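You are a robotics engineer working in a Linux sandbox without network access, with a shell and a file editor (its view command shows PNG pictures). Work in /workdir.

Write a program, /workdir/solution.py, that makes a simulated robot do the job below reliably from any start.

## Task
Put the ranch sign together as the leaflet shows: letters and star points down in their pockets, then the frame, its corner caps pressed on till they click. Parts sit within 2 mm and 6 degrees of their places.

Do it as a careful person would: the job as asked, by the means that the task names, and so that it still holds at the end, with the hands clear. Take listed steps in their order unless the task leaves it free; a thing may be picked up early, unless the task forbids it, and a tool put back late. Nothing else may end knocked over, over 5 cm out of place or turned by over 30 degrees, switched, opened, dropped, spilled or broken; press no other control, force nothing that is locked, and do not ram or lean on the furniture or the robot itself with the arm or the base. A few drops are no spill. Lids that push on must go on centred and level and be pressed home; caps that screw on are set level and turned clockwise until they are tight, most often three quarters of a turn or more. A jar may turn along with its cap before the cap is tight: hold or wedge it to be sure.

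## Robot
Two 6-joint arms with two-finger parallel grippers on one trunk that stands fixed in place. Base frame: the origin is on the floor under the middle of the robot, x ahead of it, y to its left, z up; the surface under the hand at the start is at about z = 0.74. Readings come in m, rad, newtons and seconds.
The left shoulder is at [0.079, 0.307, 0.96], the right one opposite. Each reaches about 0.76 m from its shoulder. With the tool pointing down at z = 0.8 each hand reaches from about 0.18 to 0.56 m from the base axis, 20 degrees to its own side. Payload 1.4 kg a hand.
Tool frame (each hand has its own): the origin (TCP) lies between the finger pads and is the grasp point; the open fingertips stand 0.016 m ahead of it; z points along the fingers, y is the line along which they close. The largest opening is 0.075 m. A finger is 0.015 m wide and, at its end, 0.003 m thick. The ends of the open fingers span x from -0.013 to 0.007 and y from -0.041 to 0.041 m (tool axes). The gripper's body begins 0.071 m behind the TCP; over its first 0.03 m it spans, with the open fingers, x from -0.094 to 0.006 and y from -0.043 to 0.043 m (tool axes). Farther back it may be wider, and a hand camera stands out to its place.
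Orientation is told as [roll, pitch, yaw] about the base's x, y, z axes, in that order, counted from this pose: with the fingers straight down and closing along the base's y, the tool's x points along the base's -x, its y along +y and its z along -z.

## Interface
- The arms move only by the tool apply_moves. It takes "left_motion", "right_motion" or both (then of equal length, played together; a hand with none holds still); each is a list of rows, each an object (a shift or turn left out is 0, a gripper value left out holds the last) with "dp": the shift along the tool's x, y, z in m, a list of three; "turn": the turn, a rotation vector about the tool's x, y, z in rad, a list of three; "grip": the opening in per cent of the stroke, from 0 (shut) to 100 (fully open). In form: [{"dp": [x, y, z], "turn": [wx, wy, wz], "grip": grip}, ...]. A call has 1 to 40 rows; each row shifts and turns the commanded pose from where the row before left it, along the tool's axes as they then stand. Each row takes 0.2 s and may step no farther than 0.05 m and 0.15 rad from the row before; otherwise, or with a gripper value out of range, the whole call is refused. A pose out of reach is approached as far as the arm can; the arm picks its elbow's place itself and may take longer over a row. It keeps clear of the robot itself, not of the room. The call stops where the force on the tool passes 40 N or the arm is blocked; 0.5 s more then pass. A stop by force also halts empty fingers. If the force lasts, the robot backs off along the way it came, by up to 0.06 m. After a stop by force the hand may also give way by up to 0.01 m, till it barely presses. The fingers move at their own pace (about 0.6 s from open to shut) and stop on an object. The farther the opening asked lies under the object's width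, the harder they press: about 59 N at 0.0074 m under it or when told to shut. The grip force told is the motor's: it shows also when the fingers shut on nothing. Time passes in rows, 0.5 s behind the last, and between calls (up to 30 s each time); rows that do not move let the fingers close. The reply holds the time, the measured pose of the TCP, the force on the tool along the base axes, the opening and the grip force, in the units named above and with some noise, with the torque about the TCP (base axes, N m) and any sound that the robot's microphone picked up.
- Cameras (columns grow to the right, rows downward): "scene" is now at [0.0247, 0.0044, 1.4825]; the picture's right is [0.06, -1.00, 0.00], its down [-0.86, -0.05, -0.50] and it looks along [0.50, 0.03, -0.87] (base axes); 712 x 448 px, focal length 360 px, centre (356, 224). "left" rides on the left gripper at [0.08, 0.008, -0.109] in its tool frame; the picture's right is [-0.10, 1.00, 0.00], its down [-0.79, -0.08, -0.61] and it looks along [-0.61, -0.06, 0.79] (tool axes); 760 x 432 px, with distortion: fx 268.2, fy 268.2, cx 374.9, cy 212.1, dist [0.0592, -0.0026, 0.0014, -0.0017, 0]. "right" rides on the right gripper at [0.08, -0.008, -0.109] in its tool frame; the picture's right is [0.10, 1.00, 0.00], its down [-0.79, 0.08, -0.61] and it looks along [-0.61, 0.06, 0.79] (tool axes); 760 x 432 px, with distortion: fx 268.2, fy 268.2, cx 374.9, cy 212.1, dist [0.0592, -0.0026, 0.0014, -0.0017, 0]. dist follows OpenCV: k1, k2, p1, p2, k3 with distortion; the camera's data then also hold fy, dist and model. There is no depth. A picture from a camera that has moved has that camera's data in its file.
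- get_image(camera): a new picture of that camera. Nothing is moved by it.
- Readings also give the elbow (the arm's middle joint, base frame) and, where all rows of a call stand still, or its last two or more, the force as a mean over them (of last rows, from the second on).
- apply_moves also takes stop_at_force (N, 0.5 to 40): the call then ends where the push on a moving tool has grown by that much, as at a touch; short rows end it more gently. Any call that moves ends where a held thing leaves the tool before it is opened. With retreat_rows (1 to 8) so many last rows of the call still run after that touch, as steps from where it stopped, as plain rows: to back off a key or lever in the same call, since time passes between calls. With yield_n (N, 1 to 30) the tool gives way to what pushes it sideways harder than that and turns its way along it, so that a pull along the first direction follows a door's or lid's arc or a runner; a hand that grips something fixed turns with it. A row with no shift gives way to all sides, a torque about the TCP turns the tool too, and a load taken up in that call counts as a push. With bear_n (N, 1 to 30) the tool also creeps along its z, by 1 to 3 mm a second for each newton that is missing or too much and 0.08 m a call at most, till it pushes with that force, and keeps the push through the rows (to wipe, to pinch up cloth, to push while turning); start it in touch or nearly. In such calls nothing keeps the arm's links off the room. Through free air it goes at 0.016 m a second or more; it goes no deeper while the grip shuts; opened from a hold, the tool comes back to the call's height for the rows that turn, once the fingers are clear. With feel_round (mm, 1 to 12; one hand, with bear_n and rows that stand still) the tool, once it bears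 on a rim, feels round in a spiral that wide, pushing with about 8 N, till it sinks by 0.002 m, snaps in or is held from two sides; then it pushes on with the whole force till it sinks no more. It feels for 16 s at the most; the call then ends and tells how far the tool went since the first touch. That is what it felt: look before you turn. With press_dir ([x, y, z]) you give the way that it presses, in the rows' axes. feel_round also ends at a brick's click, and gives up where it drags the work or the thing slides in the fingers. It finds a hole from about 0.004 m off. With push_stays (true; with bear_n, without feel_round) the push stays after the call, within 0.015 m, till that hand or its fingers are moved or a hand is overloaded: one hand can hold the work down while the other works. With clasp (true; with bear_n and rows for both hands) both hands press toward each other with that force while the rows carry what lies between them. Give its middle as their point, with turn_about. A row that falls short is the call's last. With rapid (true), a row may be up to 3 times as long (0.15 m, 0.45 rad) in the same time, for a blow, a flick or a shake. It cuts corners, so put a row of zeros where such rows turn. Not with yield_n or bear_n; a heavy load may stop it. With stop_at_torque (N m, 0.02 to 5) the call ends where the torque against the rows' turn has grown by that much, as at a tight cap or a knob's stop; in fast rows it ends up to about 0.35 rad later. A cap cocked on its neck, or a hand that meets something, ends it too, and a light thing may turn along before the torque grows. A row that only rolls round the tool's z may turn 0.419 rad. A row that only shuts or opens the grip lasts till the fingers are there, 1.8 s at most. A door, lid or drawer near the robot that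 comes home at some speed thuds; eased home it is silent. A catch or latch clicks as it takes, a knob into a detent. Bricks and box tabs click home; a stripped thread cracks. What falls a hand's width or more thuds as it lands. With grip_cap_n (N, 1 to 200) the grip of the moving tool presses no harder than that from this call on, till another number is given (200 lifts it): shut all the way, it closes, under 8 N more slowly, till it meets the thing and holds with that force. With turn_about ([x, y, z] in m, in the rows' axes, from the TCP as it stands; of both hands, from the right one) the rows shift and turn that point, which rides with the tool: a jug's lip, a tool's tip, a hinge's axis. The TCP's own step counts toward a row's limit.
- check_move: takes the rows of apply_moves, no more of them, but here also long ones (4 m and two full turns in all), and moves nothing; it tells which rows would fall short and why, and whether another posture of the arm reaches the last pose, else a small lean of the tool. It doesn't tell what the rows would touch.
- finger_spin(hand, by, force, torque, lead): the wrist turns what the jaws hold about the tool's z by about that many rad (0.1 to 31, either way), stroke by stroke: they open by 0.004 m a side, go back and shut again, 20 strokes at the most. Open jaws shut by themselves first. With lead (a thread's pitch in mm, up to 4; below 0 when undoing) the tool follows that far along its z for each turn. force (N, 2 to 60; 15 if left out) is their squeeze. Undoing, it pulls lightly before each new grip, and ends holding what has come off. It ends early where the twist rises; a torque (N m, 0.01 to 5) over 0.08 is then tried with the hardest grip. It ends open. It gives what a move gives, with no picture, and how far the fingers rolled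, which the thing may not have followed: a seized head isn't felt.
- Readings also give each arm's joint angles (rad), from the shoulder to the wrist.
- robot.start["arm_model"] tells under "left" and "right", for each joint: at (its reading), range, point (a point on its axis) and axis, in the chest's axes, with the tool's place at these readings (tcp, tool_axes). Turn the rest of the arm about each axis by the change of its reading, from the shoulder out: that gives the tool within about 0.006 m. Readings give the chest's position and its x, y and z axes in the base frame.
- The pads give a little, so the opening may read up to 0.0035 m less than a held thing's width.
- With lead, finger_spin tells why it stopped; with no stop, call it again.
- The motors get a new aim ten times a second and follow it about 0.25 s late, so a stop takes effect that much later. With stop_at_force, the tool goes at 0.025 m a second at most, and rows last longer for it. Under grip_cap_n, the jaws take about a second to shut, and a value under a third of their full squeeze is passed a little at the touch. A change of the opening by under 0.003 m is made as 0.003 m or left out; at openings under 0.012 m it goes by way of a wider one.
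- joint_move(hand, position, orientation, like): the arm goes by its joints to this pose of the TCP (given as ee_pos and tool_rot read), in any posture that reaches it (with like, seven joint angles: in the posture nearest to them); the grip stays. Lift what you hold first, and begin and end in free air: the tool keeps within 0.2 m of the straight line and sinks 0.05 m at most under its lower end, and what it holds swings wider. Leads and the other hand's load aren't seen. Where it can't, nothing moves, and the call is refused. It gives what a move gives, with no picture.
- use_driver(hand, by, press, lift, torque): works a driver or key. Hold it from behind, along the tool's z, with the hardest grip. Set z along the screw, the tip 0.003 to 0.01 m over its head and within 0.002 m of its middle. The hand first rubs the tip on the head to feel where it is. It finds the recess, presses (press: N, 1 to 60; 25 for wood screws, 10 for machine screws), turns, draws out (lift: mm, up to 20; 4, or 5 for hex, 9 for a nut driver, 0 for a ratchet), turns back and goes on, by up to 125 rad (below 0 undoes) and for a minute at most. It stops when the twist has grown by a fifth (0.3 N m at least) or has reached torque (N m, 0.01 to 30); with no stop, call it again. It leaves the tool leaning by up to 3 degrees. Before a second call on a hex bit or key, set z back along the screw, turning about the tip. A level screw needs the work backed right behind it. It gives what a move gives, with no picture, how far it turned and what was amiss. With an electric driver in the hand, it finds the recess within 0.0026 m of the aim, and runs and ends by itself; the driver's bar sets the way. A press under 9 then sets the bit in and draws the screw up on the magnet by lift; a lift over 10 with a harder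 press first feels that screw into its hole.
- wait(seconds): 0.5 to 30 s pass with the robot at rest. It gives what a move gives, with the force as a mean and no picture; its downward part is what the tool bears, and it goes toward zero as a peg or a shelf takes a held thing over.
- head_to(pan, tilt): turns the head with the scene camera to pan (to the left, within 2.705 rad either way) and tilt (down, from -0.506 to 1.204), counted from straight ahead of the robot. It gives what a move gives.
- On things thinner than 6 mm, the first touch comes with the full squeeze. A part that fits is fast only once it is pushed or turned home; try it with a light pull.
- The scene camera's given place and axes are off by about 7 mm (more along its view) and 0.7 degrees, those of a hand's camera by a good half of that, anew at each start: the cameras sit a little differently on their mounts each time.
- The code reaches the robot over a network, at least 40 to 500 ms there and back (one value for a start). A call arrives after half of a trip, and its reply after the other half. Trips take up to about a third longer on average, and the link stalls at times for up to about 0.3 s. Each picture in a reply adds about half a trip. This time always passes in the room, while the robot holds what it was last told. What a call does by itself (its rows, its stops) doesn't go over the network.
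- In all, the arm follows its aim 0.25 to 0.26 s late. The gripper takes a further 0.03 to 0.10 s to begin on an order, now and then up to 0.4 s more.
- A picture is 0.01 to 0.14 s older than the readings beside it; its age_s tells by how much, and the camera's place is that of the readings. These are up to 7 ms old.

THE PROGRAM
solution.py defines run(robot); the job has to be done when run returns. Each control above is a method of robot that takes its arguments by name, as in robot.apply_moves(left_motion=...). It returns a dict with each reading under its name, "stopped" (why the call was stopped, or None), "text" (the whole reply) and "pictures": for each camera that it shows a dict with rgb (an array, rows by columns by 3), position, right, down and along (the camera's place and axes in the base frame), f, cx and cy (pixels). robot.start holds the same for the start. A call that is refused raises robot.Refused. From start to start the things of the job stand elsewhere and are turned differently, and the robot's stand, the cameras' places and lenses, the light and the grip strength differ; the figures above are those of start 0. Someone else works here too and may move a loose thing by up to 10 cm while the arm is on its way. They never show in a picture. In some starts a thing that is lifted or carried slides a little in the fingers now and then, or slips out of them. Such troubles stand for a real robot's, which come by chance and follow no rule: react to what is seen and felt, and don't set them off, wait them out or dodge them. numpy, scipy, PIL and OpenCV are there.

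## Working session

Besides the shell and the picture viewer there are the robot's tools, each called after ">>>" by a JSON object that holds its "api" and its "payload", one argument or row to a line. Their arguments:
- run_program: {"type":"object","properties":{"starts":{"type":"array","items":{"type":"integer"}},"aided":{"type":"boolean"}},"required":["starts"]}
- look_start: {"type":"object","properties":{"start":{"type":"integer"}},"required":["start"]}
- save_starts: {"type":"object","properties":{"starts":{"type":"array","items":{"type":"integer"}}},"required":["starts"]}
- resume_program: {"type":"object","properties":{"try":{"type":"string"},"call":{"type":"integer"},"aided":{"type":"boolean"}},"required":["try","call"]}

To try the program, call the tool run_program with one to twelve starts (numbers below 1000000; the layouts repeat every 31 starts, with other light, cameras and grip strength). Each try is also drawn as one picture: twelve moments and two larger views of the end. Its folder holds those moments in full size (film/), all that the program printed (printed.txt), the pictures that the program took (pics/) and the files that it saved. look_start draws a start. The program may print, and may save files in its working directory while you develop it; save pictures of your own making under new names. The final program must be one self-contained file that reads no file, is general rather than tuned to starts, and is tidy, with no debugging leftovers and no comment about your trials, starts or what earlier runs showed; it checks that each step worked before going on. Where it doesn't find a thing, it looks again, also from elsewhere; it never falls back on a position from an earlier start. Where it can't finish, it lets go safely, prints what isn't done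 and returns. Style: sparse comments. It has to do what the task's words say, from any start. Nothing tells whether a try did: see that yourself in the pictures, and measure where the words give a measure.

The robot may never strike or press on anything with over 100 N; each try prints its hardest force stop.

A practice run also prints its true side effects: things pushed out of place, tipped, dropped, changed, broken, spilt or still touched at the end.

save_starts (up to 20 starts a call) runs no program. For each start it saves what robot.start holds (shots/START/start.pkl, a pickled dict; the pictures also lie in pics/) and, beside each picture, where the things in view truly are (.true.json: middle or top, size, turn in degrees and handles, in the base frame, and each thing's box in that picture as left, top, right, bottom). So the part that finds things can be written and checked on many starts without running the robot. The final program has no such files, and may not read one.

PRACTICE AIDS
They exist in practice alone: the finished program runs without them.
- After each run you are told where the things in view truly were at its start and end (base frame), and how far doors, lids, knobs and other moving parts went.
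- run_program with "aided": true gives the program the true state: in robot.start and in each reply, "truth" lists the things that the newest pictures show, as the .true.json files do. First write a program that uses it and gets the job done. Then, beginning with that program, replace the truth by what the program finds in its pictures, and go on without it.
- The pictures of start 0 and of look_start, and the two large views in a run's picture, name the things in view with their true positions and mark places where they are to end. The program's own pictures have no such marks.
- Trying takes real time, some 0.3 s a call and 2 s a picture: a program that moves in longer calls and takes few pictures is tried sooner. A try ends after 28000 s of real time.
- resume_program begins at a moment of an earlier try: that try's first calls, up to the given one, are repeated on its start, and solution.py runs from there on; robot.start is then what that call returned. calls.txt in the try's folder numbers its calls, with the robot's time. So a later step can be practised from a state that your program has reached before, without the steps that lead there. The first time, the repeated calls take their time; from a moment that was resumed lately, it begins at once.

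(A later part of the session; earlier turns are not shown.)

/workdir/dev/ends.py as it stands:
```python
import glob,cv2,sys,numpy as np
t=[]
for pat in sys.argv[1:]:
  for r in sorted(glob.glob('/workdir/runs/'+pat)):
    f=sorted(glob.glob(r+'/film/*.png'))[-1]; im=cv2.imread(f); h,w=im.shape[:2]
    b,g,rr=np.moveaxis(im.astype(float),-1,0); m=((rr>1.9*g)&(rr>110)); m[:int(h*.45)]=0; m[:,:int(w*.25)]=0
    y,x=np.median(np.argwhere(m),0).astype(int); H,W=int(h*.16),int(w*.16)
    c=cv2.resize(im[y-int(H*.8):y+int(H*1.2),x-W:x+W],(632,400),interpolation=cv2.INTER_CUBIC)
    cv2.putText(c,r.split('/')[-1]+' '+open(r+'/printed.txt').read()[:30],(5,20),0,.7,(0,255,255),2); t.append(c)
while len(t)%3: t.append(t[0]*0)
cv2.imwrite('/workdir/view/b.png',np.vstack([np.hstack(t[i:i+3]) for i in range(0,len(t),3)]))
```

View /workdir/view/b.png

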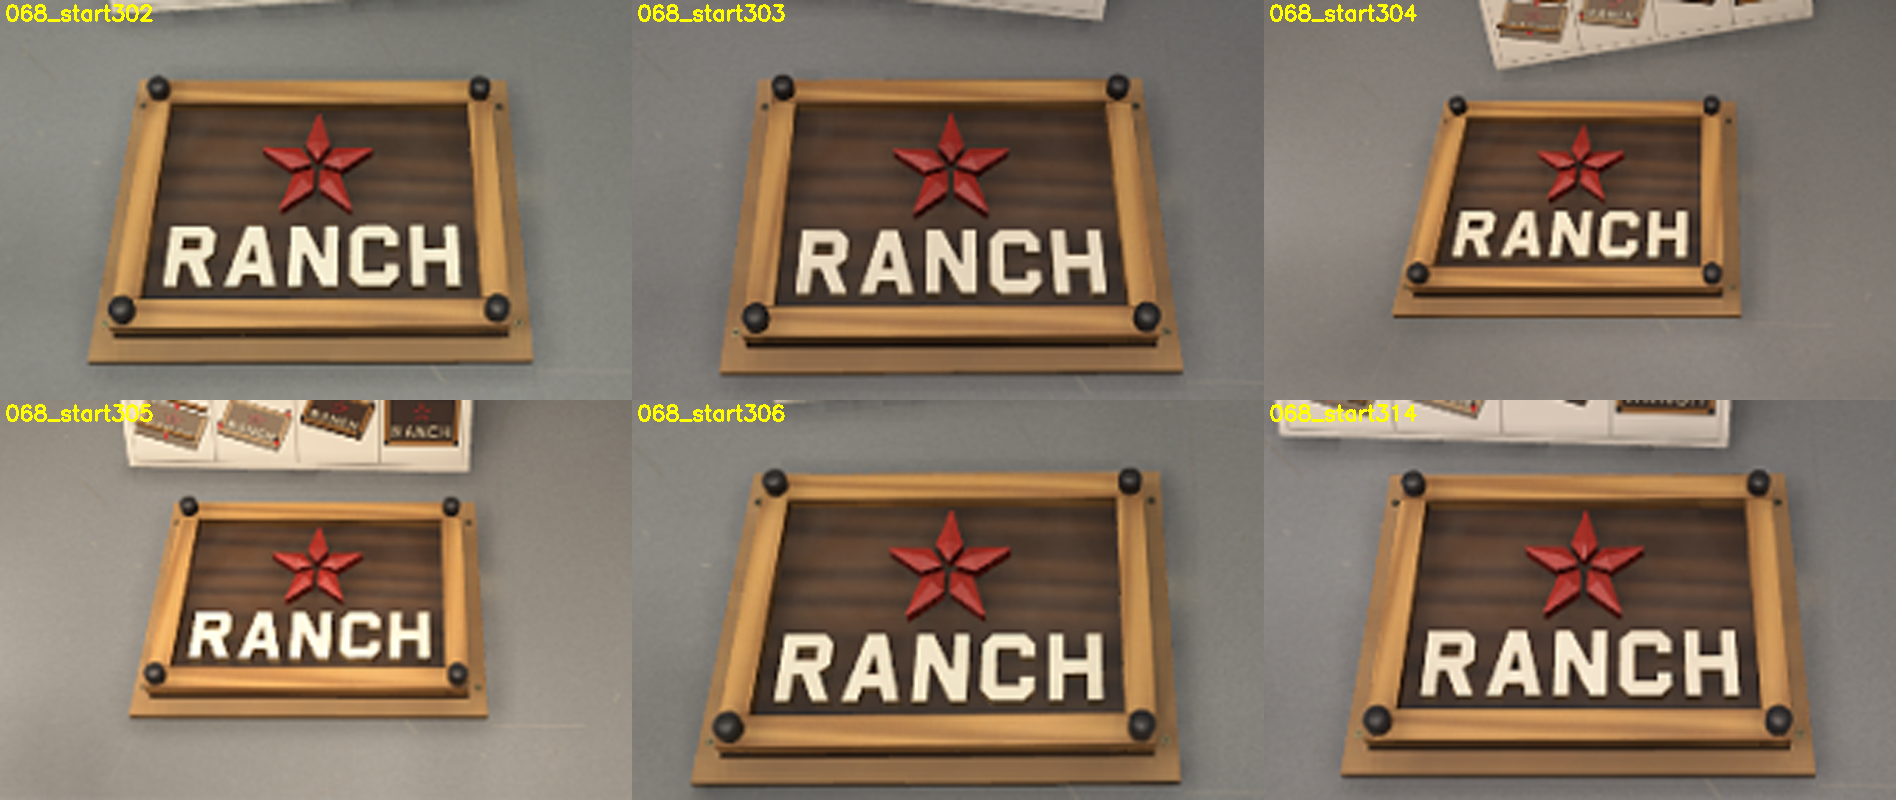

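>>> {"api": "run_program", "payload": {
  "starts": [307,308,309,310,311,312]
}}

```text
start 307: the program ran to its end; ended at 787 s after 396 calls; force stops 0; side effects: none; picture: runs/069_start307/film.png
truly, at the start (base frame, m): wooden r letter middle [0.409, -0.521, 0.749], turned 55.0 degrees; wooden a letter middle [0.461, -0.255, 0.749], turned -14.0 degrees; wooden n letter middle [0.632, -0.501, 0.749], turned 86.0 degrees; wooden c letter middle [0.544, -0.331, 0.749], turned -22.0 degrees; wooden h letter middle [0.339, -0.297, 0.749], turned -7.0 degrees; star point middle [0.535, -0.503, 0.751], turned 79.0 degrees; star point middle [0.373, -0.384, 0.751], turned -95.0 degrees; star point middle [0.564, -0.256, 0.751], turned 47.0 degrees; star point middle [0.64, -0.306, 0.751], turned -131.0 degrees; star point middle [0.596, -0.191, 0.751], turned 15.0 degrees; short frame rail middle [0.444, 0.232, 0.748], turned 4.0 degrees; long frame rail middle [0.466, 0.353, 0.748], turned 3.0 degrees; short frame rail middle [0.437, 0.296, 0.748], turned 178.0 degrees; long frame rail middle [0.406, 0.502, 0.748], turned -156.0 degrees; corner cap middle [0.475, -0.401, 0.748], turned 89.0 degrees; corner cap middle [0.366, -0.433, 0.748], turned 65.0 degrees
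truly, at the end (base frame, m): wooden r letter middle [0.381, 0.102, 0.762], turned -90.0 degrees; wooden a letter middle [0.381, 0.051, 0.762], turned -90.0 degrees; wooden n letter middle [0.381, 0.0, 0.762], turned 90.0 degrees; wooden c letter middle [0.381, -0.051, 0.762], turned -90.0 degrees; wooden h letter middle [0.381, -0.102, 0.762], turned 90.0 degrees; star point middle [0.474, 0.027, 0.764], turned -18.0 degrees; star point middle [0.441, 0.017, 0.764], turned 54.0 degrees; star point middle [0.442, -0.017, 0.764], turned 126.0 degrees; star point middle [0.493, 0.0, 0.764], turned -90.0 degrees; star point middle [0.473, -0.028, 0.764], turned -162.0 degrees; short frame rail middle [0.435, 0.149, 0.766], turned 0.0 degrees; long frame rail middle [0.332, 0.0, 0.766], turned -90.0 degrees; short frame rail middle [0.435, -0.15, 0.766], turned 180.0 degrees; long frame rail middle [0.538, -0.001, 0.766], turned 90.0 degrees; corner cap middle [0.331, -0.149, 0.783], turned 10.0 degrees; corner cap middle [0.333, 0.149, 0.783], turned 15.0 degrees

start 308: the program ran to its end; ended at 2391 s after 1090 calls; force stops 0; side effects: ranch point4 is still touched; picture: runs/069_start308/film.png
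truly, at the start (base frame, m): wooden r letter middle [0.739, -0.162, 0.749], turned -149.0 degrees; wooden a letter middle [0.314, -0.033, 0.749], turned -43.0 degrees; wooden n letter middle [0.368, -0.24, 0.749], turned 76.0 degrees; wooden c letter middle [0.365, -0.15, 0.749], turned 132.0 degrees; wooden h letter middle [0.34, -0.303, 0.749], turned -89.0 degrees; star point middle [0.54, -0.348, 0.751], turned -77.0 degrees; star point middle [0.633, -0.285, 0.751], turned 132.0 degrees; star point middle [0.581, -0.415, 0.751], turned 114.0 degrees; star point middle [0.503, -0.216, 0.751], turned 95.0 degrees; star point middle [0.287, -0.162, 0.751], turned -143.0 degrees; short frame rail middle [0.453, 0.328, 0.748], turned -10.0 degrees; long frame rail middle [0.545, 0.445, 0.748], turned 4.0 degrees; short frame rail middle [0.47, 0.393, 0.748], turned 1.0 degrees; long frame rail middle [0.49, 0.597, 0.748], turned -144.0 degrees; corner cap middle [0.399, -0.294, 0.748], turned 9.0 degrees; corner cap middle [0.497, -0.148, 0.748], turned 171.0 degrees
truly, at the end (base frame, m): wooden r letter middle [0.431, 0.201, 0.762], turned -90.0 degrees; wooden a letter middle [0.431, 0.15, 0.762], turned -89.0 degrees; wooden n letter middle [0.431, 0.099, 0.762], turned 90.0 degrees; wooden c letter middle [0.431, 0.048, 0.762], turned -90.0 degrees; wooden h letter middle [0.431, -0.003, 0.762], turned -90.0 degrees; star point middle [0.492, 0.116, 0.764], turned 54.0 degrees; star point middle [0.544, 0.1, 0.764], turned -90.0 degrees; star point middle [0.492, 0.083, 0.764], turned 127.0 degrees; star point middle [0.524, 0.127, 0.764], turned -18.0 degrees; short frame rail middle [0.453, 0.328, 0.748], turned -10.0 degrees; long frame rail middle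 [0.545, 0.445, 0.748], turned 4.0 degrees; short frame rail middle [0.47, 0.393, 0.748], turned 1.0 degrees; long frame rail middle [0.49, 0.597, 0.748], turned -144.0 degrees; corner cap middle [0.399, -0.294, 0.748], turned 9.0 degrees; corner cap middle [0.497, -0.148, 0.748], turned 171.0 degrees; corner cap middle [0.335, -0.394, 0.748], turned -25.0 degrees
Not done: still to be placed are star point x1, short rail x2, long rail x2, cap x4

start 309: the program ran to its end; ended at 923 s after 481 calls; force stops 0; side effects: none; picture: runs/069_start309/film.png
truly, at the start (base frame, m): wooden r letter middle [0.398, -0.303, 0.749], turned 11.0 degrees; wooden a letter middle [0.425, -0.189, 0.749], turned 153.0 degrees; wooden n letter middle [0.398, -0.411, 0.749], turned -20.0 degrees; wooden c letter middle [0.291, -0.224, 0.749], turned -169.0 degrees; wooden h letter middle [0.69, -0.281, 0.749], turned -127.0 degrees; star point middle [0.487, -0.128, 0.751], turned 179.0 degrees; star point middle [0.601, -0.081, 0.751], turned -84.0 degrees; star point middle [0.304, -0.407, 0.751], turned -82.0 degrees; star point middle [0.275, -0.142, 0.751], turned 165.0 degrees; star point middle [0.361, -0.114, 0.751], turned -53.0 degrees; short frame rail middle [0.376, 0.332, 0.748], turned -12.0 degrees; long frame rail middle [0.399, 0.411, 0.748], turned 6.0 degrees; short frame rail middle [0.429, 0.635, 0.748], turned 28.0 degrees; long frame rail middle [0.408, 0.492, 0.748], turned -6.0 degrees; corner cap middle [0.63, -0.177, 0.748], turned -33.0 degrees; corner cap middle [0.507, -0.258, 0.748], turned 109.0 degrees
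truly, at the end (base frame, m): wooden r letter middle [0.382, 0.202, 0.762], turned -90.0 degrees; wooden a letter middle [0.381, 0.15, 0.762], turned -90.0 degrees; wooden n letter middle [0.381, 0.099, 0.762], turned 90.0 degrees; wooden c letter middle [0.381, 0.048, 0.762], turned -90.0 degrees; wooden h letter middle [0.381, -0.003, 0.762], turned 90.0 degrees; star point middle [0.474, 0.072, 0.764], turned -162.0 degrees; star point middle [0.494, 0.099, 0.764], turned -90.0 degrees; star point middle [0.442, 0.117, 0.764], turned 54.0 degrees; star point middle [0.474, 0.126, 0.764], turned -19.0 degrees; star point middle [0.442, 0.082, 0.764], turned 125.0 degrees; short frame rail middle [0.435, 0.249, 0.766], turned 0.0 degrees; long frame rail middle [0.332, 0.1, 0.766], turned -90.0 degrees; short frame rail middle [0.435, -0.05, 0.766], turned 0.0 degrees; long frame rail middle [0.539, 0.099, 0.766], turned -90.0 degrees; corner cap middle [0.332, -0.049, 0.783], turned -92.0 degrees; corner cap middle [0.538, -0.05, 0.783], turned 138.0 degrees

start 310: the program ran to its end; ended at 1125 s after 551 calls; force stops 0; side effects: none; picture: runs/069_start310/film.png
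truly, at the start (base frame, m): wooden r letter middle [0.388, -0.305, 0.749], turned -28.0 degrees; wooden a letter middle [0.414, -0.158, 0.749], turned 118.0 degrees; wooden n letter middle [0.496, -0.222, 0.749], turned 176.0 degrees; wooden c letter middle [0.298, 0.012, 0.749], turned -97.0 degrees; wooden h letter middle [0.301, -0.388, 0.749], turned 150.0 degrees; star point middle [0.457, -0.311, 0.751], turned -25.0 degrees; star point middle [0.548, -0.117, 0.751], turned -91.0 degrees; star point middle [0.667, -0.356, 0.751], turned 26.0 degrees; star point middle [0.335, -0.142, 0.751], turned -59.0 degrees; star point middle [0.688, -0.119, 0.751], turned 162.0 degrees; short frame rail middle [0.525, 0.33, 0.748], turned 180.0 degrees; long frame rail middle [0.531, 0.471, 0.748], turned 7.0 degrees; short frame rail middle [0.501, 0.373, 0.748], turned 1.0 degrees; long frame rail middle [0.551, 0.616, 0.748], turned -162.0 degrees; corner cap middle [0.672, 0.037, 0.748], turned 157.0 degrees; corner cap middle [0.493, -0.39, 0.748], turned 66.0 degrees
truly, at the end (base frame, m): wooden r letter middle [0.432, 0.203, 0.762], turned -90.0 degrees; wooden a letter middle [0.432, 0.152, 0.762], turned -90.0 degrees; wooden n letter middle [0.432, 0.1, 0.762], turned 90.0 degrees; wooden c letter middle [0.432, 0.05, 0.762], turned -90.0 degrees; wooden h letter middle [0.432, -0.001, 0.762], turned 90.0 degrees; star point middle [0.525, 0.074, 0.764], turned -161.0 degrees; star point middle [0.525, 0.128, 0.764], turned -18.0 degrees; star point middle [0.545, 0.1, 0.764], turned -90.0 degrees; star point middle [0.492, 0.117, 0.764], turned 54.0 degrees; star point middle [0.493, 0.084, 0.764], turned 127.0 degrees; short frame rail middle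 [0.486, 0.25, 0.766], turned -180.0 degrees; long frame rail middle [0.383, 0.1, 0.766], turned -90.0 degrees; short frame rail middle [0.486, -0.049, 0.766], turned 0.0 degrees; long frame rail middle [0.589, 0.101, 0.766], turned 90.0 degrees; corner cap middle [0.589, 0.25, 0.783], turned 108.0 degrees; corner cap middle [0.383, 0.249, 0.783], turned 155.0 degrees

start 311: the program ran to its end; ended at 1009 s after 508 calls; force stops 0; side effects: none; picture: runs/069_start311/film.png
truly, at the start (base frame, m): wooden r letter middle [0.412, -0.51, 0.749], turned -162.0 degrees; wooden a letter middle [0.252, -0.188, 0.749], turned -28.0 degrees; wooden n letter middle [0.299, -0.279, 0.749], turned -97.0 degrees; wooden c letter middle [0.279, -0.112, 0.749], turned -11.0 degrees; wooden h letter middle [0.426, -0.194, 0.749], turned -131.0 degrees; star point middle [0.304, -0.395, 0.751], turned 111.0 degrees; star point middle [0.521, -0.281, 0.751], turned -176.0 degrees; star point middle [0.681, -0.317, 0.751], turned 112.0 degrees; star point middle [0.346, -0.202, 0.751], turned 107.0 degrees; star point middle [0.345, -0.151, 0.751], turned 99.0 degrees; short frame rail middle [0.409, 0.273, 0.748], turned -174.0 degrees; long frame rail middle [0.422, 0.388, 0.748], turned -178.0 degrees; short frame rail middle [0.414, 0.324, 0.748], turned -1.0 degrees; long frame rail middle [0.409, 0.498, 0.748], turned 14.0 degrees; corner cap middle [0.42, -0.32, 0.748], turned -99.0 degrees; corner cap middle [0.48, -0.287, 0.748], turned 171.0 degrees
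truly, at the end (base frame, m): wooden r letter middle [0.382, 0.151, 0.762], turned -90.0 degrees; wooden a letter middle [0.382, 0.1, 0.762], turned -90.0 degrees; wooden n letter middle [0.382, 0.049, 0.762], turned -90.0 degrees; wooden c letter middle [0.382, -0.002, 0.762], turned -90.0 degrees; wooden h letter middle [0.382, -0.053, 0.762], turned -90.0 degrees; star point middle [0.442, 0.032, 0.764], turned 126.0 degrees; star point middle [0.495, 0.049, 0.764], turned -90.0 degrees; star point middle [0.475, 0.021, 0.764], turned -163.0 degrees; star point middle [0.443, 0.066, 0.764], turned 55.0 degrees; star point middle [0.475, 0.077, 0.764], turned -18.0 degrees; short frame rail middle [0.436, 0.198, 0.766], turned -180.0 degrees; long frame rail middle [0.539, 0.049, 0.766], turned 90.0 degrees; short frame rail middle [0.436, -0.1, 0.766], turned 0.0 degrees; long frame rail middle [0.333, 0.049, 0.766], turned -90.0 degrees; corner cap middle [0.539, 0.198, 0.783], turned 141.0 degrees; corner cap middle [0.333, 0.198, 0.783], turned -132.0 degrees

start 312: the program ran to its end; ended at 1000 s after 510 calls; force stops 0; side effects: none; picture: runs/069_start312/film.png
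truly, at the start (base frame, m): wooden r letter middle [0.509, -0.17, 0.749], turned 137.0 degrees; wooden a letter middle [0.562, -0.321, 0.749], turned -78.0 degrees; wooden n letter middle [0.344, -0.28, 0.749], turned 177.0 degrees; wooden c letter middle [0.337, -0.372, 0.749], turned 179.0 degrees; wooden h letter middle [0.46, -0.279, 0.749], turned -9.0 degrees; star point middle [0.41, -0.393, 0.751], turned -5.0 degrees; star point middle [0.611, -0.21, 0.751], turned -172.0 degrees; star point middle [0.275, -0.101, 0.751], turned 150.0 degrees; star point middle [0.273, -0.168, 0.751], turned 79.0 degrees; star point middle [0.762, -0.216, 0.751], turned 23.0 degrees; short frame rail middle [0.363, 0.282, 0.748], turned 6.0 degrees; long frame rail middle [0.441, 0.403, 0.748], turned -179.0 degrees; short frame rail middle [0.395, 0.35, 0.748], turned 5.0 degrees; long frame rail middle [0.476, 0.505, 0.748], turned 12.0 degrees; corner cap middle [0.544, -0.393, 0.748], turned 42.0 degrees; corner cap middle [0.336, -0.169, 0.748], turned 61.0 degrees
truly, at the end (base frame, m): wooden r letter middle [0.382, 0.151, 0.762], turned -90.0 degrees; wooden a letter middle [0.382, 0.1, 0.762], turned -90.0 degrees; wooden n letter middle [0.382, 0.049, 0.762], turned -90.0 degrees; wooden c letter middle [0.382, -0.002, 0.762], turned -90.0 degrees; wooden h letter middle [0.381, -0.053, 0.762], turned -90.0 degrees; star point middle [0.474, 0.077, 0.764], turned -18.0 degrees; star point middle [0.494, 0.049, 0.764], turned -89.0 degrees; star point middle [0.442, 0.032, 0.764], turned 126.0 degrees; star point middle [0.475, 0.022, 0.764], turned -161.0 degrees; star point middle [0.442, 0.066, 0.764], turned 54.0 degrees; short frame rail middle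 [0.436, 0.199, 0.766], turned 0.0 degrees; long frame rail middle [0.332, 0.05, 0.766], turned 90.0 degrees; short frame rail middle [0.436, -0.1, 0.766], turned 0.0 degrees; long frame rail middle [0.539, 0.049, 0.766], turned -90.0 degrees; corner cap middle [0.333, 0.198, 0.783], turned 101.0 degrees; corner cap middle [0.333, -0.1, 0.783], turned -9.0 degrees
```

```bash
cd /workdir; python dev/ends.py '069_*'; cat runs/069_*/printed.txt | head; ls runs/069_start308 runs/069_start308/pics | head -40 | tr '\n' ' '; ls runs/069_start308/pics/*_scene.png | tr '\n' ' ' | sed 's#runs/069_start308/pics/##g'; cat dev/fp.py
```

```text
Not done: still to be placed are star point x1, short rail x2, long rail x2, cap x4
runs/069_start308: calls.txt film film.png pics printed.txt solution.py  runs/069_start308/pics: 000_left.json 000_left.png 000_right.json 000_right.png 000_scene.json 000_scene.png 004_scene.json 004_scene.png 006_left.json 006_left.png 009_left.json 009_left.png 012_left.json 012_left.png 014_left.json 014_left.png 017_left.json 017_left.png 020_left.json 020_left.png 027_left.json 027_left.png 033_left.json 033_left.png 037_right.json 037_right.png 040_right.json 040_right.png 042_right.json 042_right.png 045_right.json 000_scene.png 004_scene.png 1005_scene.png 1021_scene.png 1037_scene.png 1053_scene.png 1069_scene.png 1085_scene.png 1101_scene.png 1117_scene.png 114_scene.png 128_scene.png 174_scene.png 220_scene.png 295_scene.png 308_scene.png 350_scene.png 357_scene.png 365_scene.png 381_scene.png 397_scene.png 413_scene.png 429_scene.png 445_scene.png 461_scene.png 477_scene.png 493_scene.png 509_scene.png 525_scene.png 541_scene.png 557_scene.png 573_scene.png 589_scene.png 605_scene.png 621_scene.png 637_scene.png 653_scene.png 669_scene.png 685_scene.png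 701_scene.png 717_scene.png 733_scene.png 749_scene.png 765_scene.png 781_scene.png 797_scene.png 813_scene.png 829_scene.png 845_scene.png 861_scene.png 877_scene.png 893_scene.png 909_scene.png 925_scene.png 941_scene.png 957_scene.png 973_scene.png 989_scene.png import glob,cv2,sys,numpy as np
run='/workdir/runs/'+sys.argv[1]
calls=[l.split() for l in open(run+'/calls.txt')]
g=[c for c in calls if c[3]=='get_image']
fs=sorted((f for f in glob.glob(run+'/pics/*.png') if '/000_' not in f),key=lambda f:int(f.split('/')[-1].split('_')[0]))
m={int(c[0]):(f,c[1]) for c,f in zip(g,fs)}
sel=eval(sys.argv[2]); sel=[n for n in sel if n in m]
w=int(sys.argv[3]) if len(sys.argv)>3 else 4
W=1920//w; H=int(W*432/760)
t=[]
for n in sel:
    im=cv2.resize(cv2.imread(m[n][0]),(W,H),interpolation=cv2.INTER_AREA)
    cv2.putText(im,f'{n} {m[n][1]} {m[n][0].split("_")[-1][:-4]}',(5,20),0,0.6,(0,255,255),2); t.append(im)
while len(t)%w: t.append(t[0]*0)
cv2.imwrite('/workdir/view/a.png',np.vstack([np.hstack(t[i:i+w]) for i in range(0,len(t),w)]))
```

View /workdir/view/b.png

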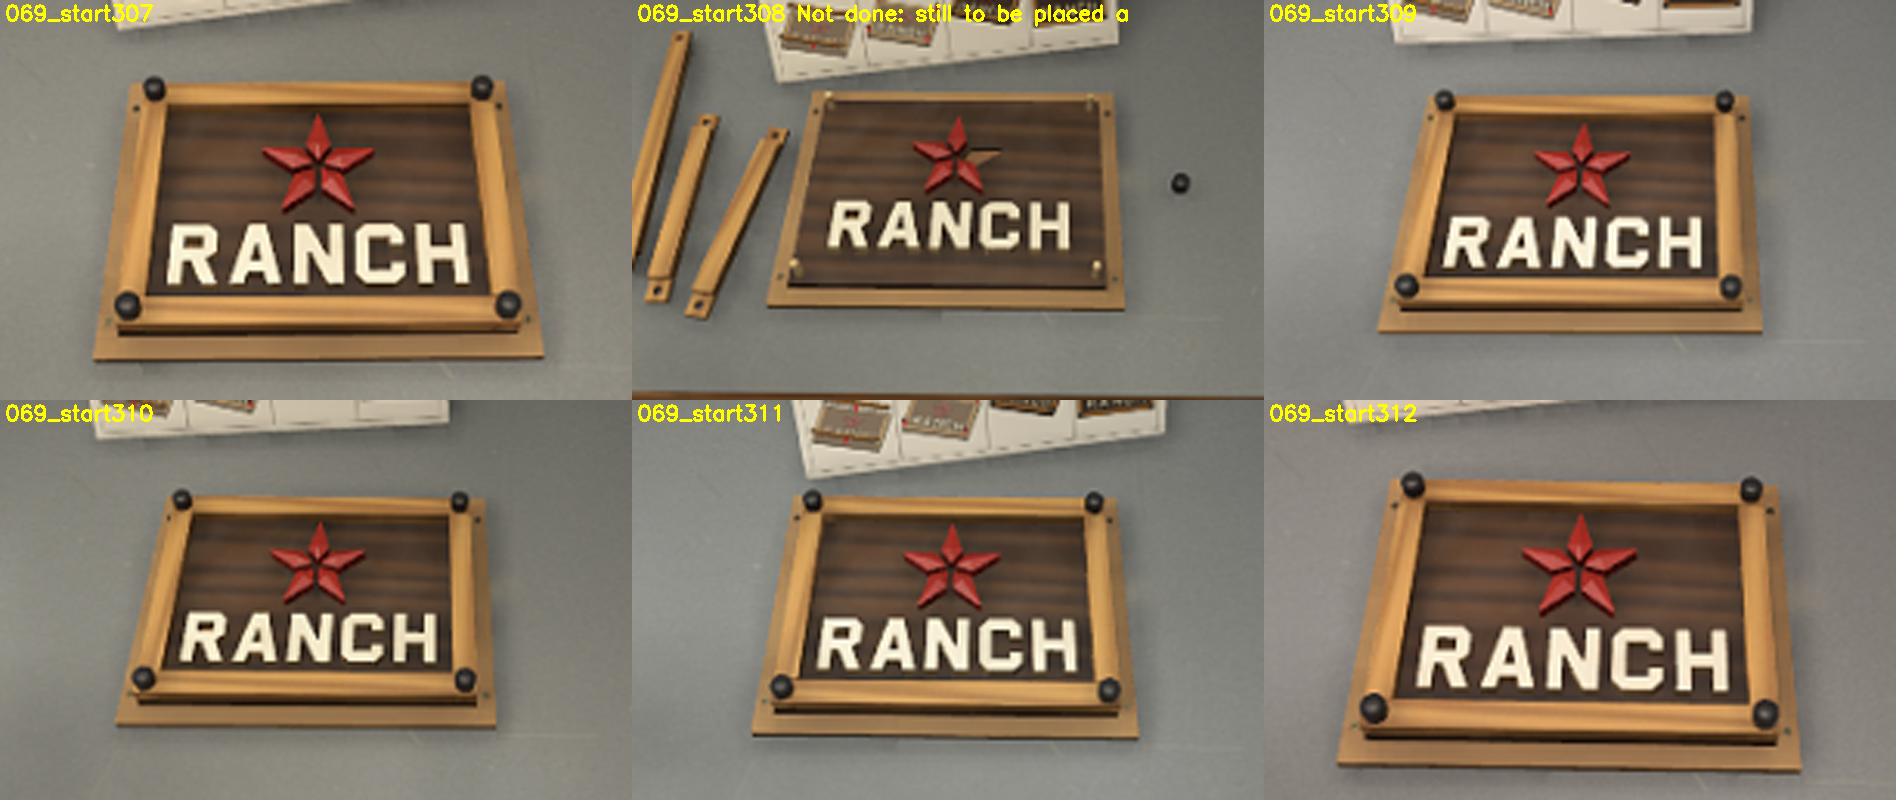

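View /workdir/runs/069_start308/film.png

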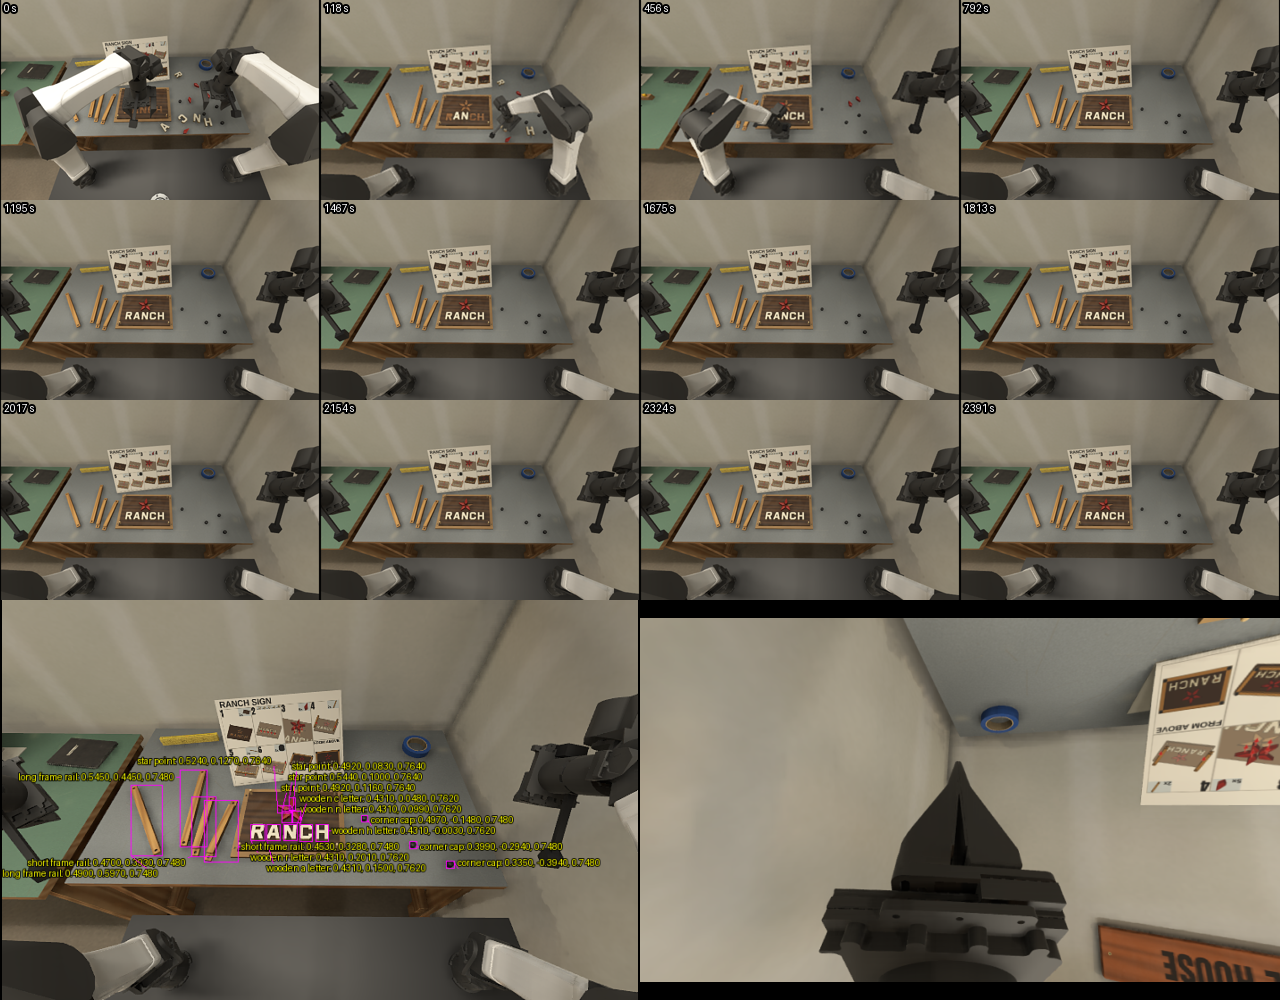

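```bash
cd /workdir; python dev/fp.py 069_start308 'range(272,362)' 6; sed -n 300,362p runs/069_start308/calls.txt | tr '\n' ';'; sed -n '/^class Arm/,$p' src/e_arm.py
```

```text
300 666.7 s apply_moves;301 667.0 s get_image;302 673.3 s apply_moves;303 677.2 s apply_moves;304 677.5 s get_image;305 686.0 s apply_moves;306 686.3 s get_image;307 694.9 s apply_moves;308 696.2 s head_to;309 696.5 s get_image;310 701.1 s apply_moves;311 701.5 s get_image;312 710.3 s apply_moves;313 710.6 s get_image;314 720.6 s apply_moves;315 721.9 s head_to;316 722.2 s get_image;317 729.3 s apply_moves;318 729.6 s get_image;319 741.6 s apply_moves;320 746.0 s apply_moves;321 746.4 s get_image;322 756.4 s apply_moves;323 757.7 s head_to;324 758.0 s get_image;325 762.3 s apply_moves;326 762.6 s get_image;327 766.3 s apply_moves;328 766.6 s get_image;329 770.0 s apply_moves;330 770.3 s get_image;331 774.8 s apply_moves;332 777.9 s apply_moves;333 778.2 s get_image;334 782.4 s apply_moves;335 782.7 s get_image;336 785.9 s apply_moves;337 786.2 s get_image;338 790.4 s apply_moves;339 791.7 s head_to;340 792.0 s get_image;341 796.4 s apply_moves;342 796.7 s get_image;343 800.6 s apply_moves;344 800.9 s get_image;345 804.4 s apply_moves;346 804.7 s get_image;347 809.3 s apply_moves;348 812.3 s apply_moves;349 812.6 s get_image;350 817.0 s apply_moves;351 817.3 s get_image;352 820.6 s apply_moves;353 820.9 s get_image;354 825.4 s apply_moves;355 826.7 s head_to;356 827.0 s get_image;357 831.1 s apply_moves;358 831.4 s get_image;359 835.1 s apply_moves;360 835.4 s get_image;361 838.7 s apply_moves;362 839.0 s get_image;class Arm:
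    """Moves one arm between true poses. The motors' aim leads each joint by its friction and its load."""

    FRICTION = np.array([4.3, 3, 1.5, 3, 5.5, 5.5]) * 0.001
    DRAG = np.array([0, 1.42, 1.35, 4.7, 0, 0]) * 0.001
    SAG = np.array([0, -0.2, -0.55, -1.2, 0, 0]) * 0.001
    STIFFNESS = np.array([80.0, 80, 80, 10, 10, 10])

    def __init__(self, link, side):
        self.link, self.side, self.sign = link, side, 1 if side == "left" else -1
        self.body, self.held, self.grasp, self.taken = Body(self.sign), None, None, None
        self.take_readings()
        self.rest()

    def rest(self):
        self.aim = self.goal = self.body.q
        self.told, self.play, self.load, self.trim = forward(self.aim)[0], np.zeros(6), np.zeros(6), (0, 0)

    def reading(self, name):
        return self.link.now[self.side + "_" + name]

    def take_readings(self):
        R = Rotation.from_euler("xyz", self.reading("tool_rot")).as_matrix() @ DOWN
        self.body.arrive(backward(pose(R, self.reading("ee_pos") - self.body.shoulder))[0])
        self.width = self.reading("gripper_width")

    @property
    def at(self):
        return self.body.hand(self.body.q)

    def picture(self):
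        view = self.link.picture(self.side)
        self.body.arrive(backward(shift(*-self.body.shoulder) @ view.told @ inv(self.body.lens))[0])
        return view

    def send(self, aims, opening=None, **options):
        """Plays joint aims, a row each."""
        rows = []
        for aim in np.clip(aims, JOINT_LOW + 0.01, JOINT_HIGH - 0.01):
            A, B = self.told, forward(aim)[0]
            step = to_vec(inv(A) @ B)
            n = int(max(norm(step[:3]) / 0.049, norm(step[3:]) / 0.148)) + 1
            for k in range(1, n + 1):
                step = to_vec(inv(self.told) @ between(A, B, k / n)).round(4)
                rows.append({"dp": step[:3].tolist(), "turn": step[3:].tolist()})
                self.told = self.told @ to_pose(step)
            self.aim = aim
        if opening is not None:
            rows[0]["grip"] = float(np.clip(100 * opening / STROKE, 0, 100))
        for k in range(0, len(rows), 40):
            stopped = self.link.call("apply_moves", **{self.side + "_motion": rows[k:k + 40]}, **options)["stopped"]
            self.take_readings()
            if stopped:
                self.rest()
                raise Trouble(stopped)

    def follow(self, path, loads=None, opening=None, trim=(0, 0), **options):
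        """Goes through these joint readings, with these torques to spare for what the hand pushes on."""
        aims = []
        for q, load in zip(path, np.zeros((len(path), 6)) if loads is None else loads):
            self.play, self.goal, self.load = np.clip(self.play + (q - self.goal) / 0.001, -1, 1), q, load
            weight = forward(q)[1]
            friction = self.FRICTION + self.DRAG * np.abs(weight - load) + trim[1]
            aims.append(q + trim[0] + self.SAG * weight + self.play * friction + load / self.STIFFNESS)
        self.trim = trim
        self.send(aims + aims[-1:], opening, **options)
        keep_rest(self, len(path))  #DEV

    def line(self, A, B, pace):
        """Readings along a straight line, slowing toward its end."""
        w = to_vec(inv(A) @ B)
        n = int(np.ceil(max(norm(w[:3]) / pace, norm(w[3:]) / 0.13, 1e-6)))
        parts = list(np.arange(1, n + 1) / n)
        if norm(w[:3]) > 0.008:
            parts[-1:] = [1 - 0.35 / n, 1]
        return [self.body.readings(between(A, B, s)) for s in parts]

    def go(self, T, pace=0.015, **options):
        self.follow(self.line(self.at, T, pace), **options)

    def settle(self, T, share=0.7):
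        """Comes down to T once more, allowing for where the joints came to rest; load and friction share the blame."""
        miss, self.goal = share * (self.goal - self.body.q), self.body.q
        friction = np.clip(miss / 2, -0.006, 0.006)
        path = [self.body.readings(shift(z=z) @ T) for z in (0.006, 0.007, 0.004, 0.0015, 0)]
        self.follow(path, trim=(self.trim[0] + miss - friction, self.trim[1] + friction * self.play))

    def lower(self, T, point, height=0.02, leeway=0.0035):
        """Comes straight down to T, once this point of the tool stands right over its place."""
        above = shift(z=height) @ T
        self.go(above)
        note('over', ((apply(self.at, point) - apply(above, point)) * 1e3).round(1), end=' ')  #DEV
        if norm((apply(self.at, point) - apply(above, point))[:2]) > leeway:
            self.settle(above)
        self.go(T, trim=self.trim)

    def land(self, T, point):
        """Brings this point of the tool to where it is at the pose T, and tells how far off it stays."""
        for k in range(4):
            miss = apply(self.at, point) - apply(T, point)
            note('miss', (miss * 1e3).round(1), end=' ')  #DEV
            if k == 3 or norm(miss) < 0.0024 + 0.0005 * k:
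                return norm(miss)
            if miss[2] > 0.005:
                self.lower(T, point, miss[2] + 0.004, 0)
            else:
                self.settle(T, 0.7 / (1 + k))

    def work(self, steps, **options):
        """Plays steps of (rows, the tool's pose, a force to push with, the point of the tool that pushes)."""
        path, loads, last, before = [], [], self.body.hand(self.goal), self.load
        for rows, T, force, point in steps:
            q = self.body.readings(T)
            moves = np.array([apply(self.body.hand(q + d), point) for d in 1e-5 * np.eye(6)])
            load = (moves - apply(self.body.hand(q), point)) @ force / 1e-5
            for s in np.arange(1, rows + 1) / rows:
                path.append(self.body.readings(between(last, T, s)))
                loads.append(before + s * (load - before))
            last, before = T, load
        self.follow(path, loads, **options)

    def jump(self, T):
        """Goes by the robot's own joint move, which also sets its commanded pose anew."""
        aim = self.body.readings(T)
        told = forward(aim)[0]
        self.link.call("joint_move", hand=self.side, position=(told[:3, 3] + self.body.shoulder).tolist(),
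                       orientation=Rotation.from_matrix(told[:3, :3] @ DOWN).as_euler("xyz").tolist())
        self.take_readings()
        self.rest()
        self.aim, self.goal, self.told = aim, aim, told

    def grip(self, opening, force=200):
        """Works the jaws, with most of the lead taken off the joints so that they don't creep."""
        if np.abs(self.play).max() > 0.5:
            self.play = 0.35 * self.play
            self.follow([self.goal], [self.load], trim=self.trim)
        self.send([self.aim], opening, grip_cap_n=force)

    def travel(self, T, blocks, opening=None):
        """Rises, swings over by the joints and round what stands tall, and comes down at T."""
        body, here = self.body, self.at
        points = HAND_POINTS + HAND_OPENS * max(self.width, opening or 0)
        if self.held:
            points = np.vstack([points, apply(self.grasp, self.held.shape.V)])

        def lifted(A):
            return shift(z=max(0.0, CEILING - apply(A, points)[:, 2].min())) @ A

        def swing(stops):
            poses = [stops[0]]
            for A, B in zip(stops, stops[1:]):
                a, b = body.readings(A), body.readings(B)
                n = int(np.ceil(max(norm(A[:3, 3] - B[:3, 3]) / 0.04, np.abs(b - a).max() / 0.12,
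                                    norm(to_vec(inv(A) @ B)[3:]) / 0.13, 1)))
                poses += [lifted(body.hand(a + (b - a) * s)) for s in np.arange(1, n + 1) / n]
            X = np.array([apply(A, points) for A in poses])
            gaps = np.min([block.gap(X).min(1) for block in blocks if block.top > CEILING], 0)
            steps = np.arange(len(poses))
            wanted = np.minimum(np.minimum(gaps[0] + 0.004 * steps, gaps[-1] + 0.004 * steps[::-1]), 0.025)
            return 1000 * max((wanted - gaps).max() - 0.002, 0), poses

        start, end, rng = lifted(here), lifted(T), np.random.default_rng(0)
        tight, poses = swing([start, end])
        a, b = body.readings(start), body.readings(end)
        for k in range(80):
            if not tight and (k == 0 or k > 20):
                break
            via = body.hand(a + (b - a) * np.repeat(rng.random(2), 3))
            via = lifted(shift(*rng.uniform((-0.15, -0.1, 0), (0.08, 0.1, 0.06))) @ via)
            if np.isfinite(strain(self, via)):
                tight, poses = min((tight, poses), swing([start, via, end]), key=lambda way: 3 * way[0] + len(way[1]))
        if k: note('(via', k, round(tight, 1), ')', end=' ')  #DEV
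        path = self.line(here, start, 0.025) if start[2, 3] > here[2, 3] + MM else []
        path += [body.readings(A) for A in poses[1:-1] + [between(poses[-2], end, 0.65), end]]
        if end[2, 3] > T[2, 3] + MM:
            path += self.line(end, T, 0.02)
        self.follow(path, None, opening)
        off = to_vec(inv(T) @ self.at)
        if norm(off[:3]) > 0.008 or norm(off[3:]) > 0.03:
            note('(resync', mmdeg(inv(T) @ self.at), ')')  #DEV
            self.jump(T)
```

View /workdir/view/a.png

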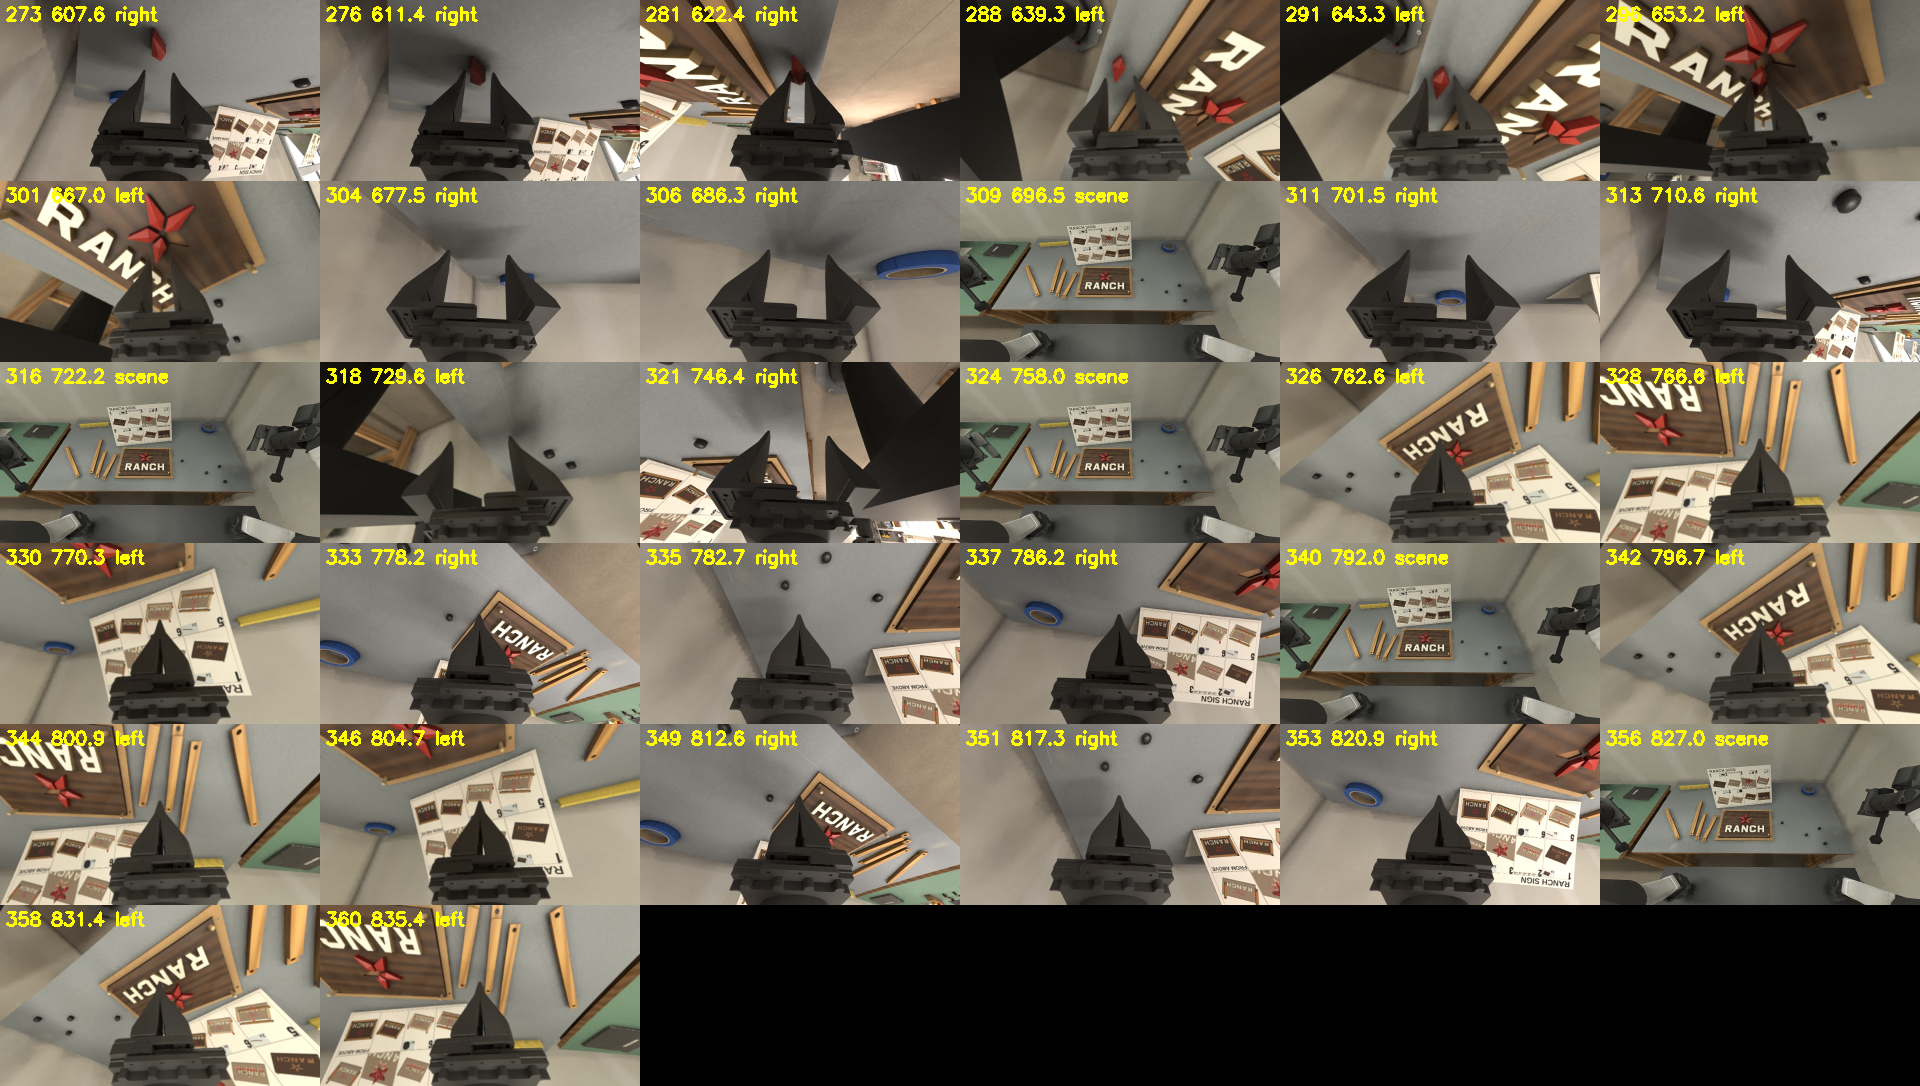

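```bash
cd /workdir; python dev/fp.py 069_start308 'range(160,273)' 6; sed -n 185,272p runs/069_start308/calls.txt | sed 's/apply_moves/m/; s/get_image/G/' | tr '\n' ';'
```

```text
185 408.7 s m;186 410.0 s head_to;187 410.4 s G;188 415.2 s m;189 415.5 s G;190 417.4 s m;191 419.5 s m;192 421.1 s m;193 421.4 s G;194 422.8 s m;195 425.4 s m;196 426.4 s m;197 432.0 s m;198 432.3 s G;199 435.6 s m;200 436.9 s m;201 438.1 s m;202 440.1 s m;203 444.8 s m;204 450.0 s m;205 450.3 s G;206 452.3 s m;207 453.9 s m;208 454.2 s G;209 455.6 s m;210 457.8 s m;211 459.4 s m;212 464.2 s m;213 464.5 s G;214 473.2 s m;215 474.4 s m;216 475.6 s m;217 477.7 s m;218 478.0 s G;219 483.2 s m;220 486.8 s m;221 487.1 s G;222 489.0 s m;223 491.0 s m;224 492.6 s m;225 492.9 s G;226 494.3 s m;227 496.4 s m;228 497.9 s m;229 503.5 s m;230 503.8 s G;231 507.1 s m;232 508.3 s m;233 509.9 s m;234 511.9 s m;235 516.8 s m;236 517.8 s joint_move;237 522.2 s m;238 522.5 s G;239 524.5 s m;240 526.1 s m;241 526.4 s G;242 527.9 s m;243 529.9 s m;244 531.4 s m;245 536.0 s m;246 536.4 s G;247 545.2 s m;248 546.4 s m;249 547.6 s m;250 549.6 s m;251 549.9 s G;252 554.8 s m;253 558.6 s m;254 558.9 s G;255 563.0 s m;256 564.3 s head_to;257 564.6 s G;258 569.2 s m;259 569.5 s G;260 579.7 s m;261 580.0 s G;262 581.8 s m;263 582.1 s G;264 584.5 s m;265 588.4 s m;266 590.4 s m;267 593.8 s m;268 595.1 s head_to;269 595.4 s G;270 600.0 s m;271 600.3 s G;272 607.3 s m;
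```

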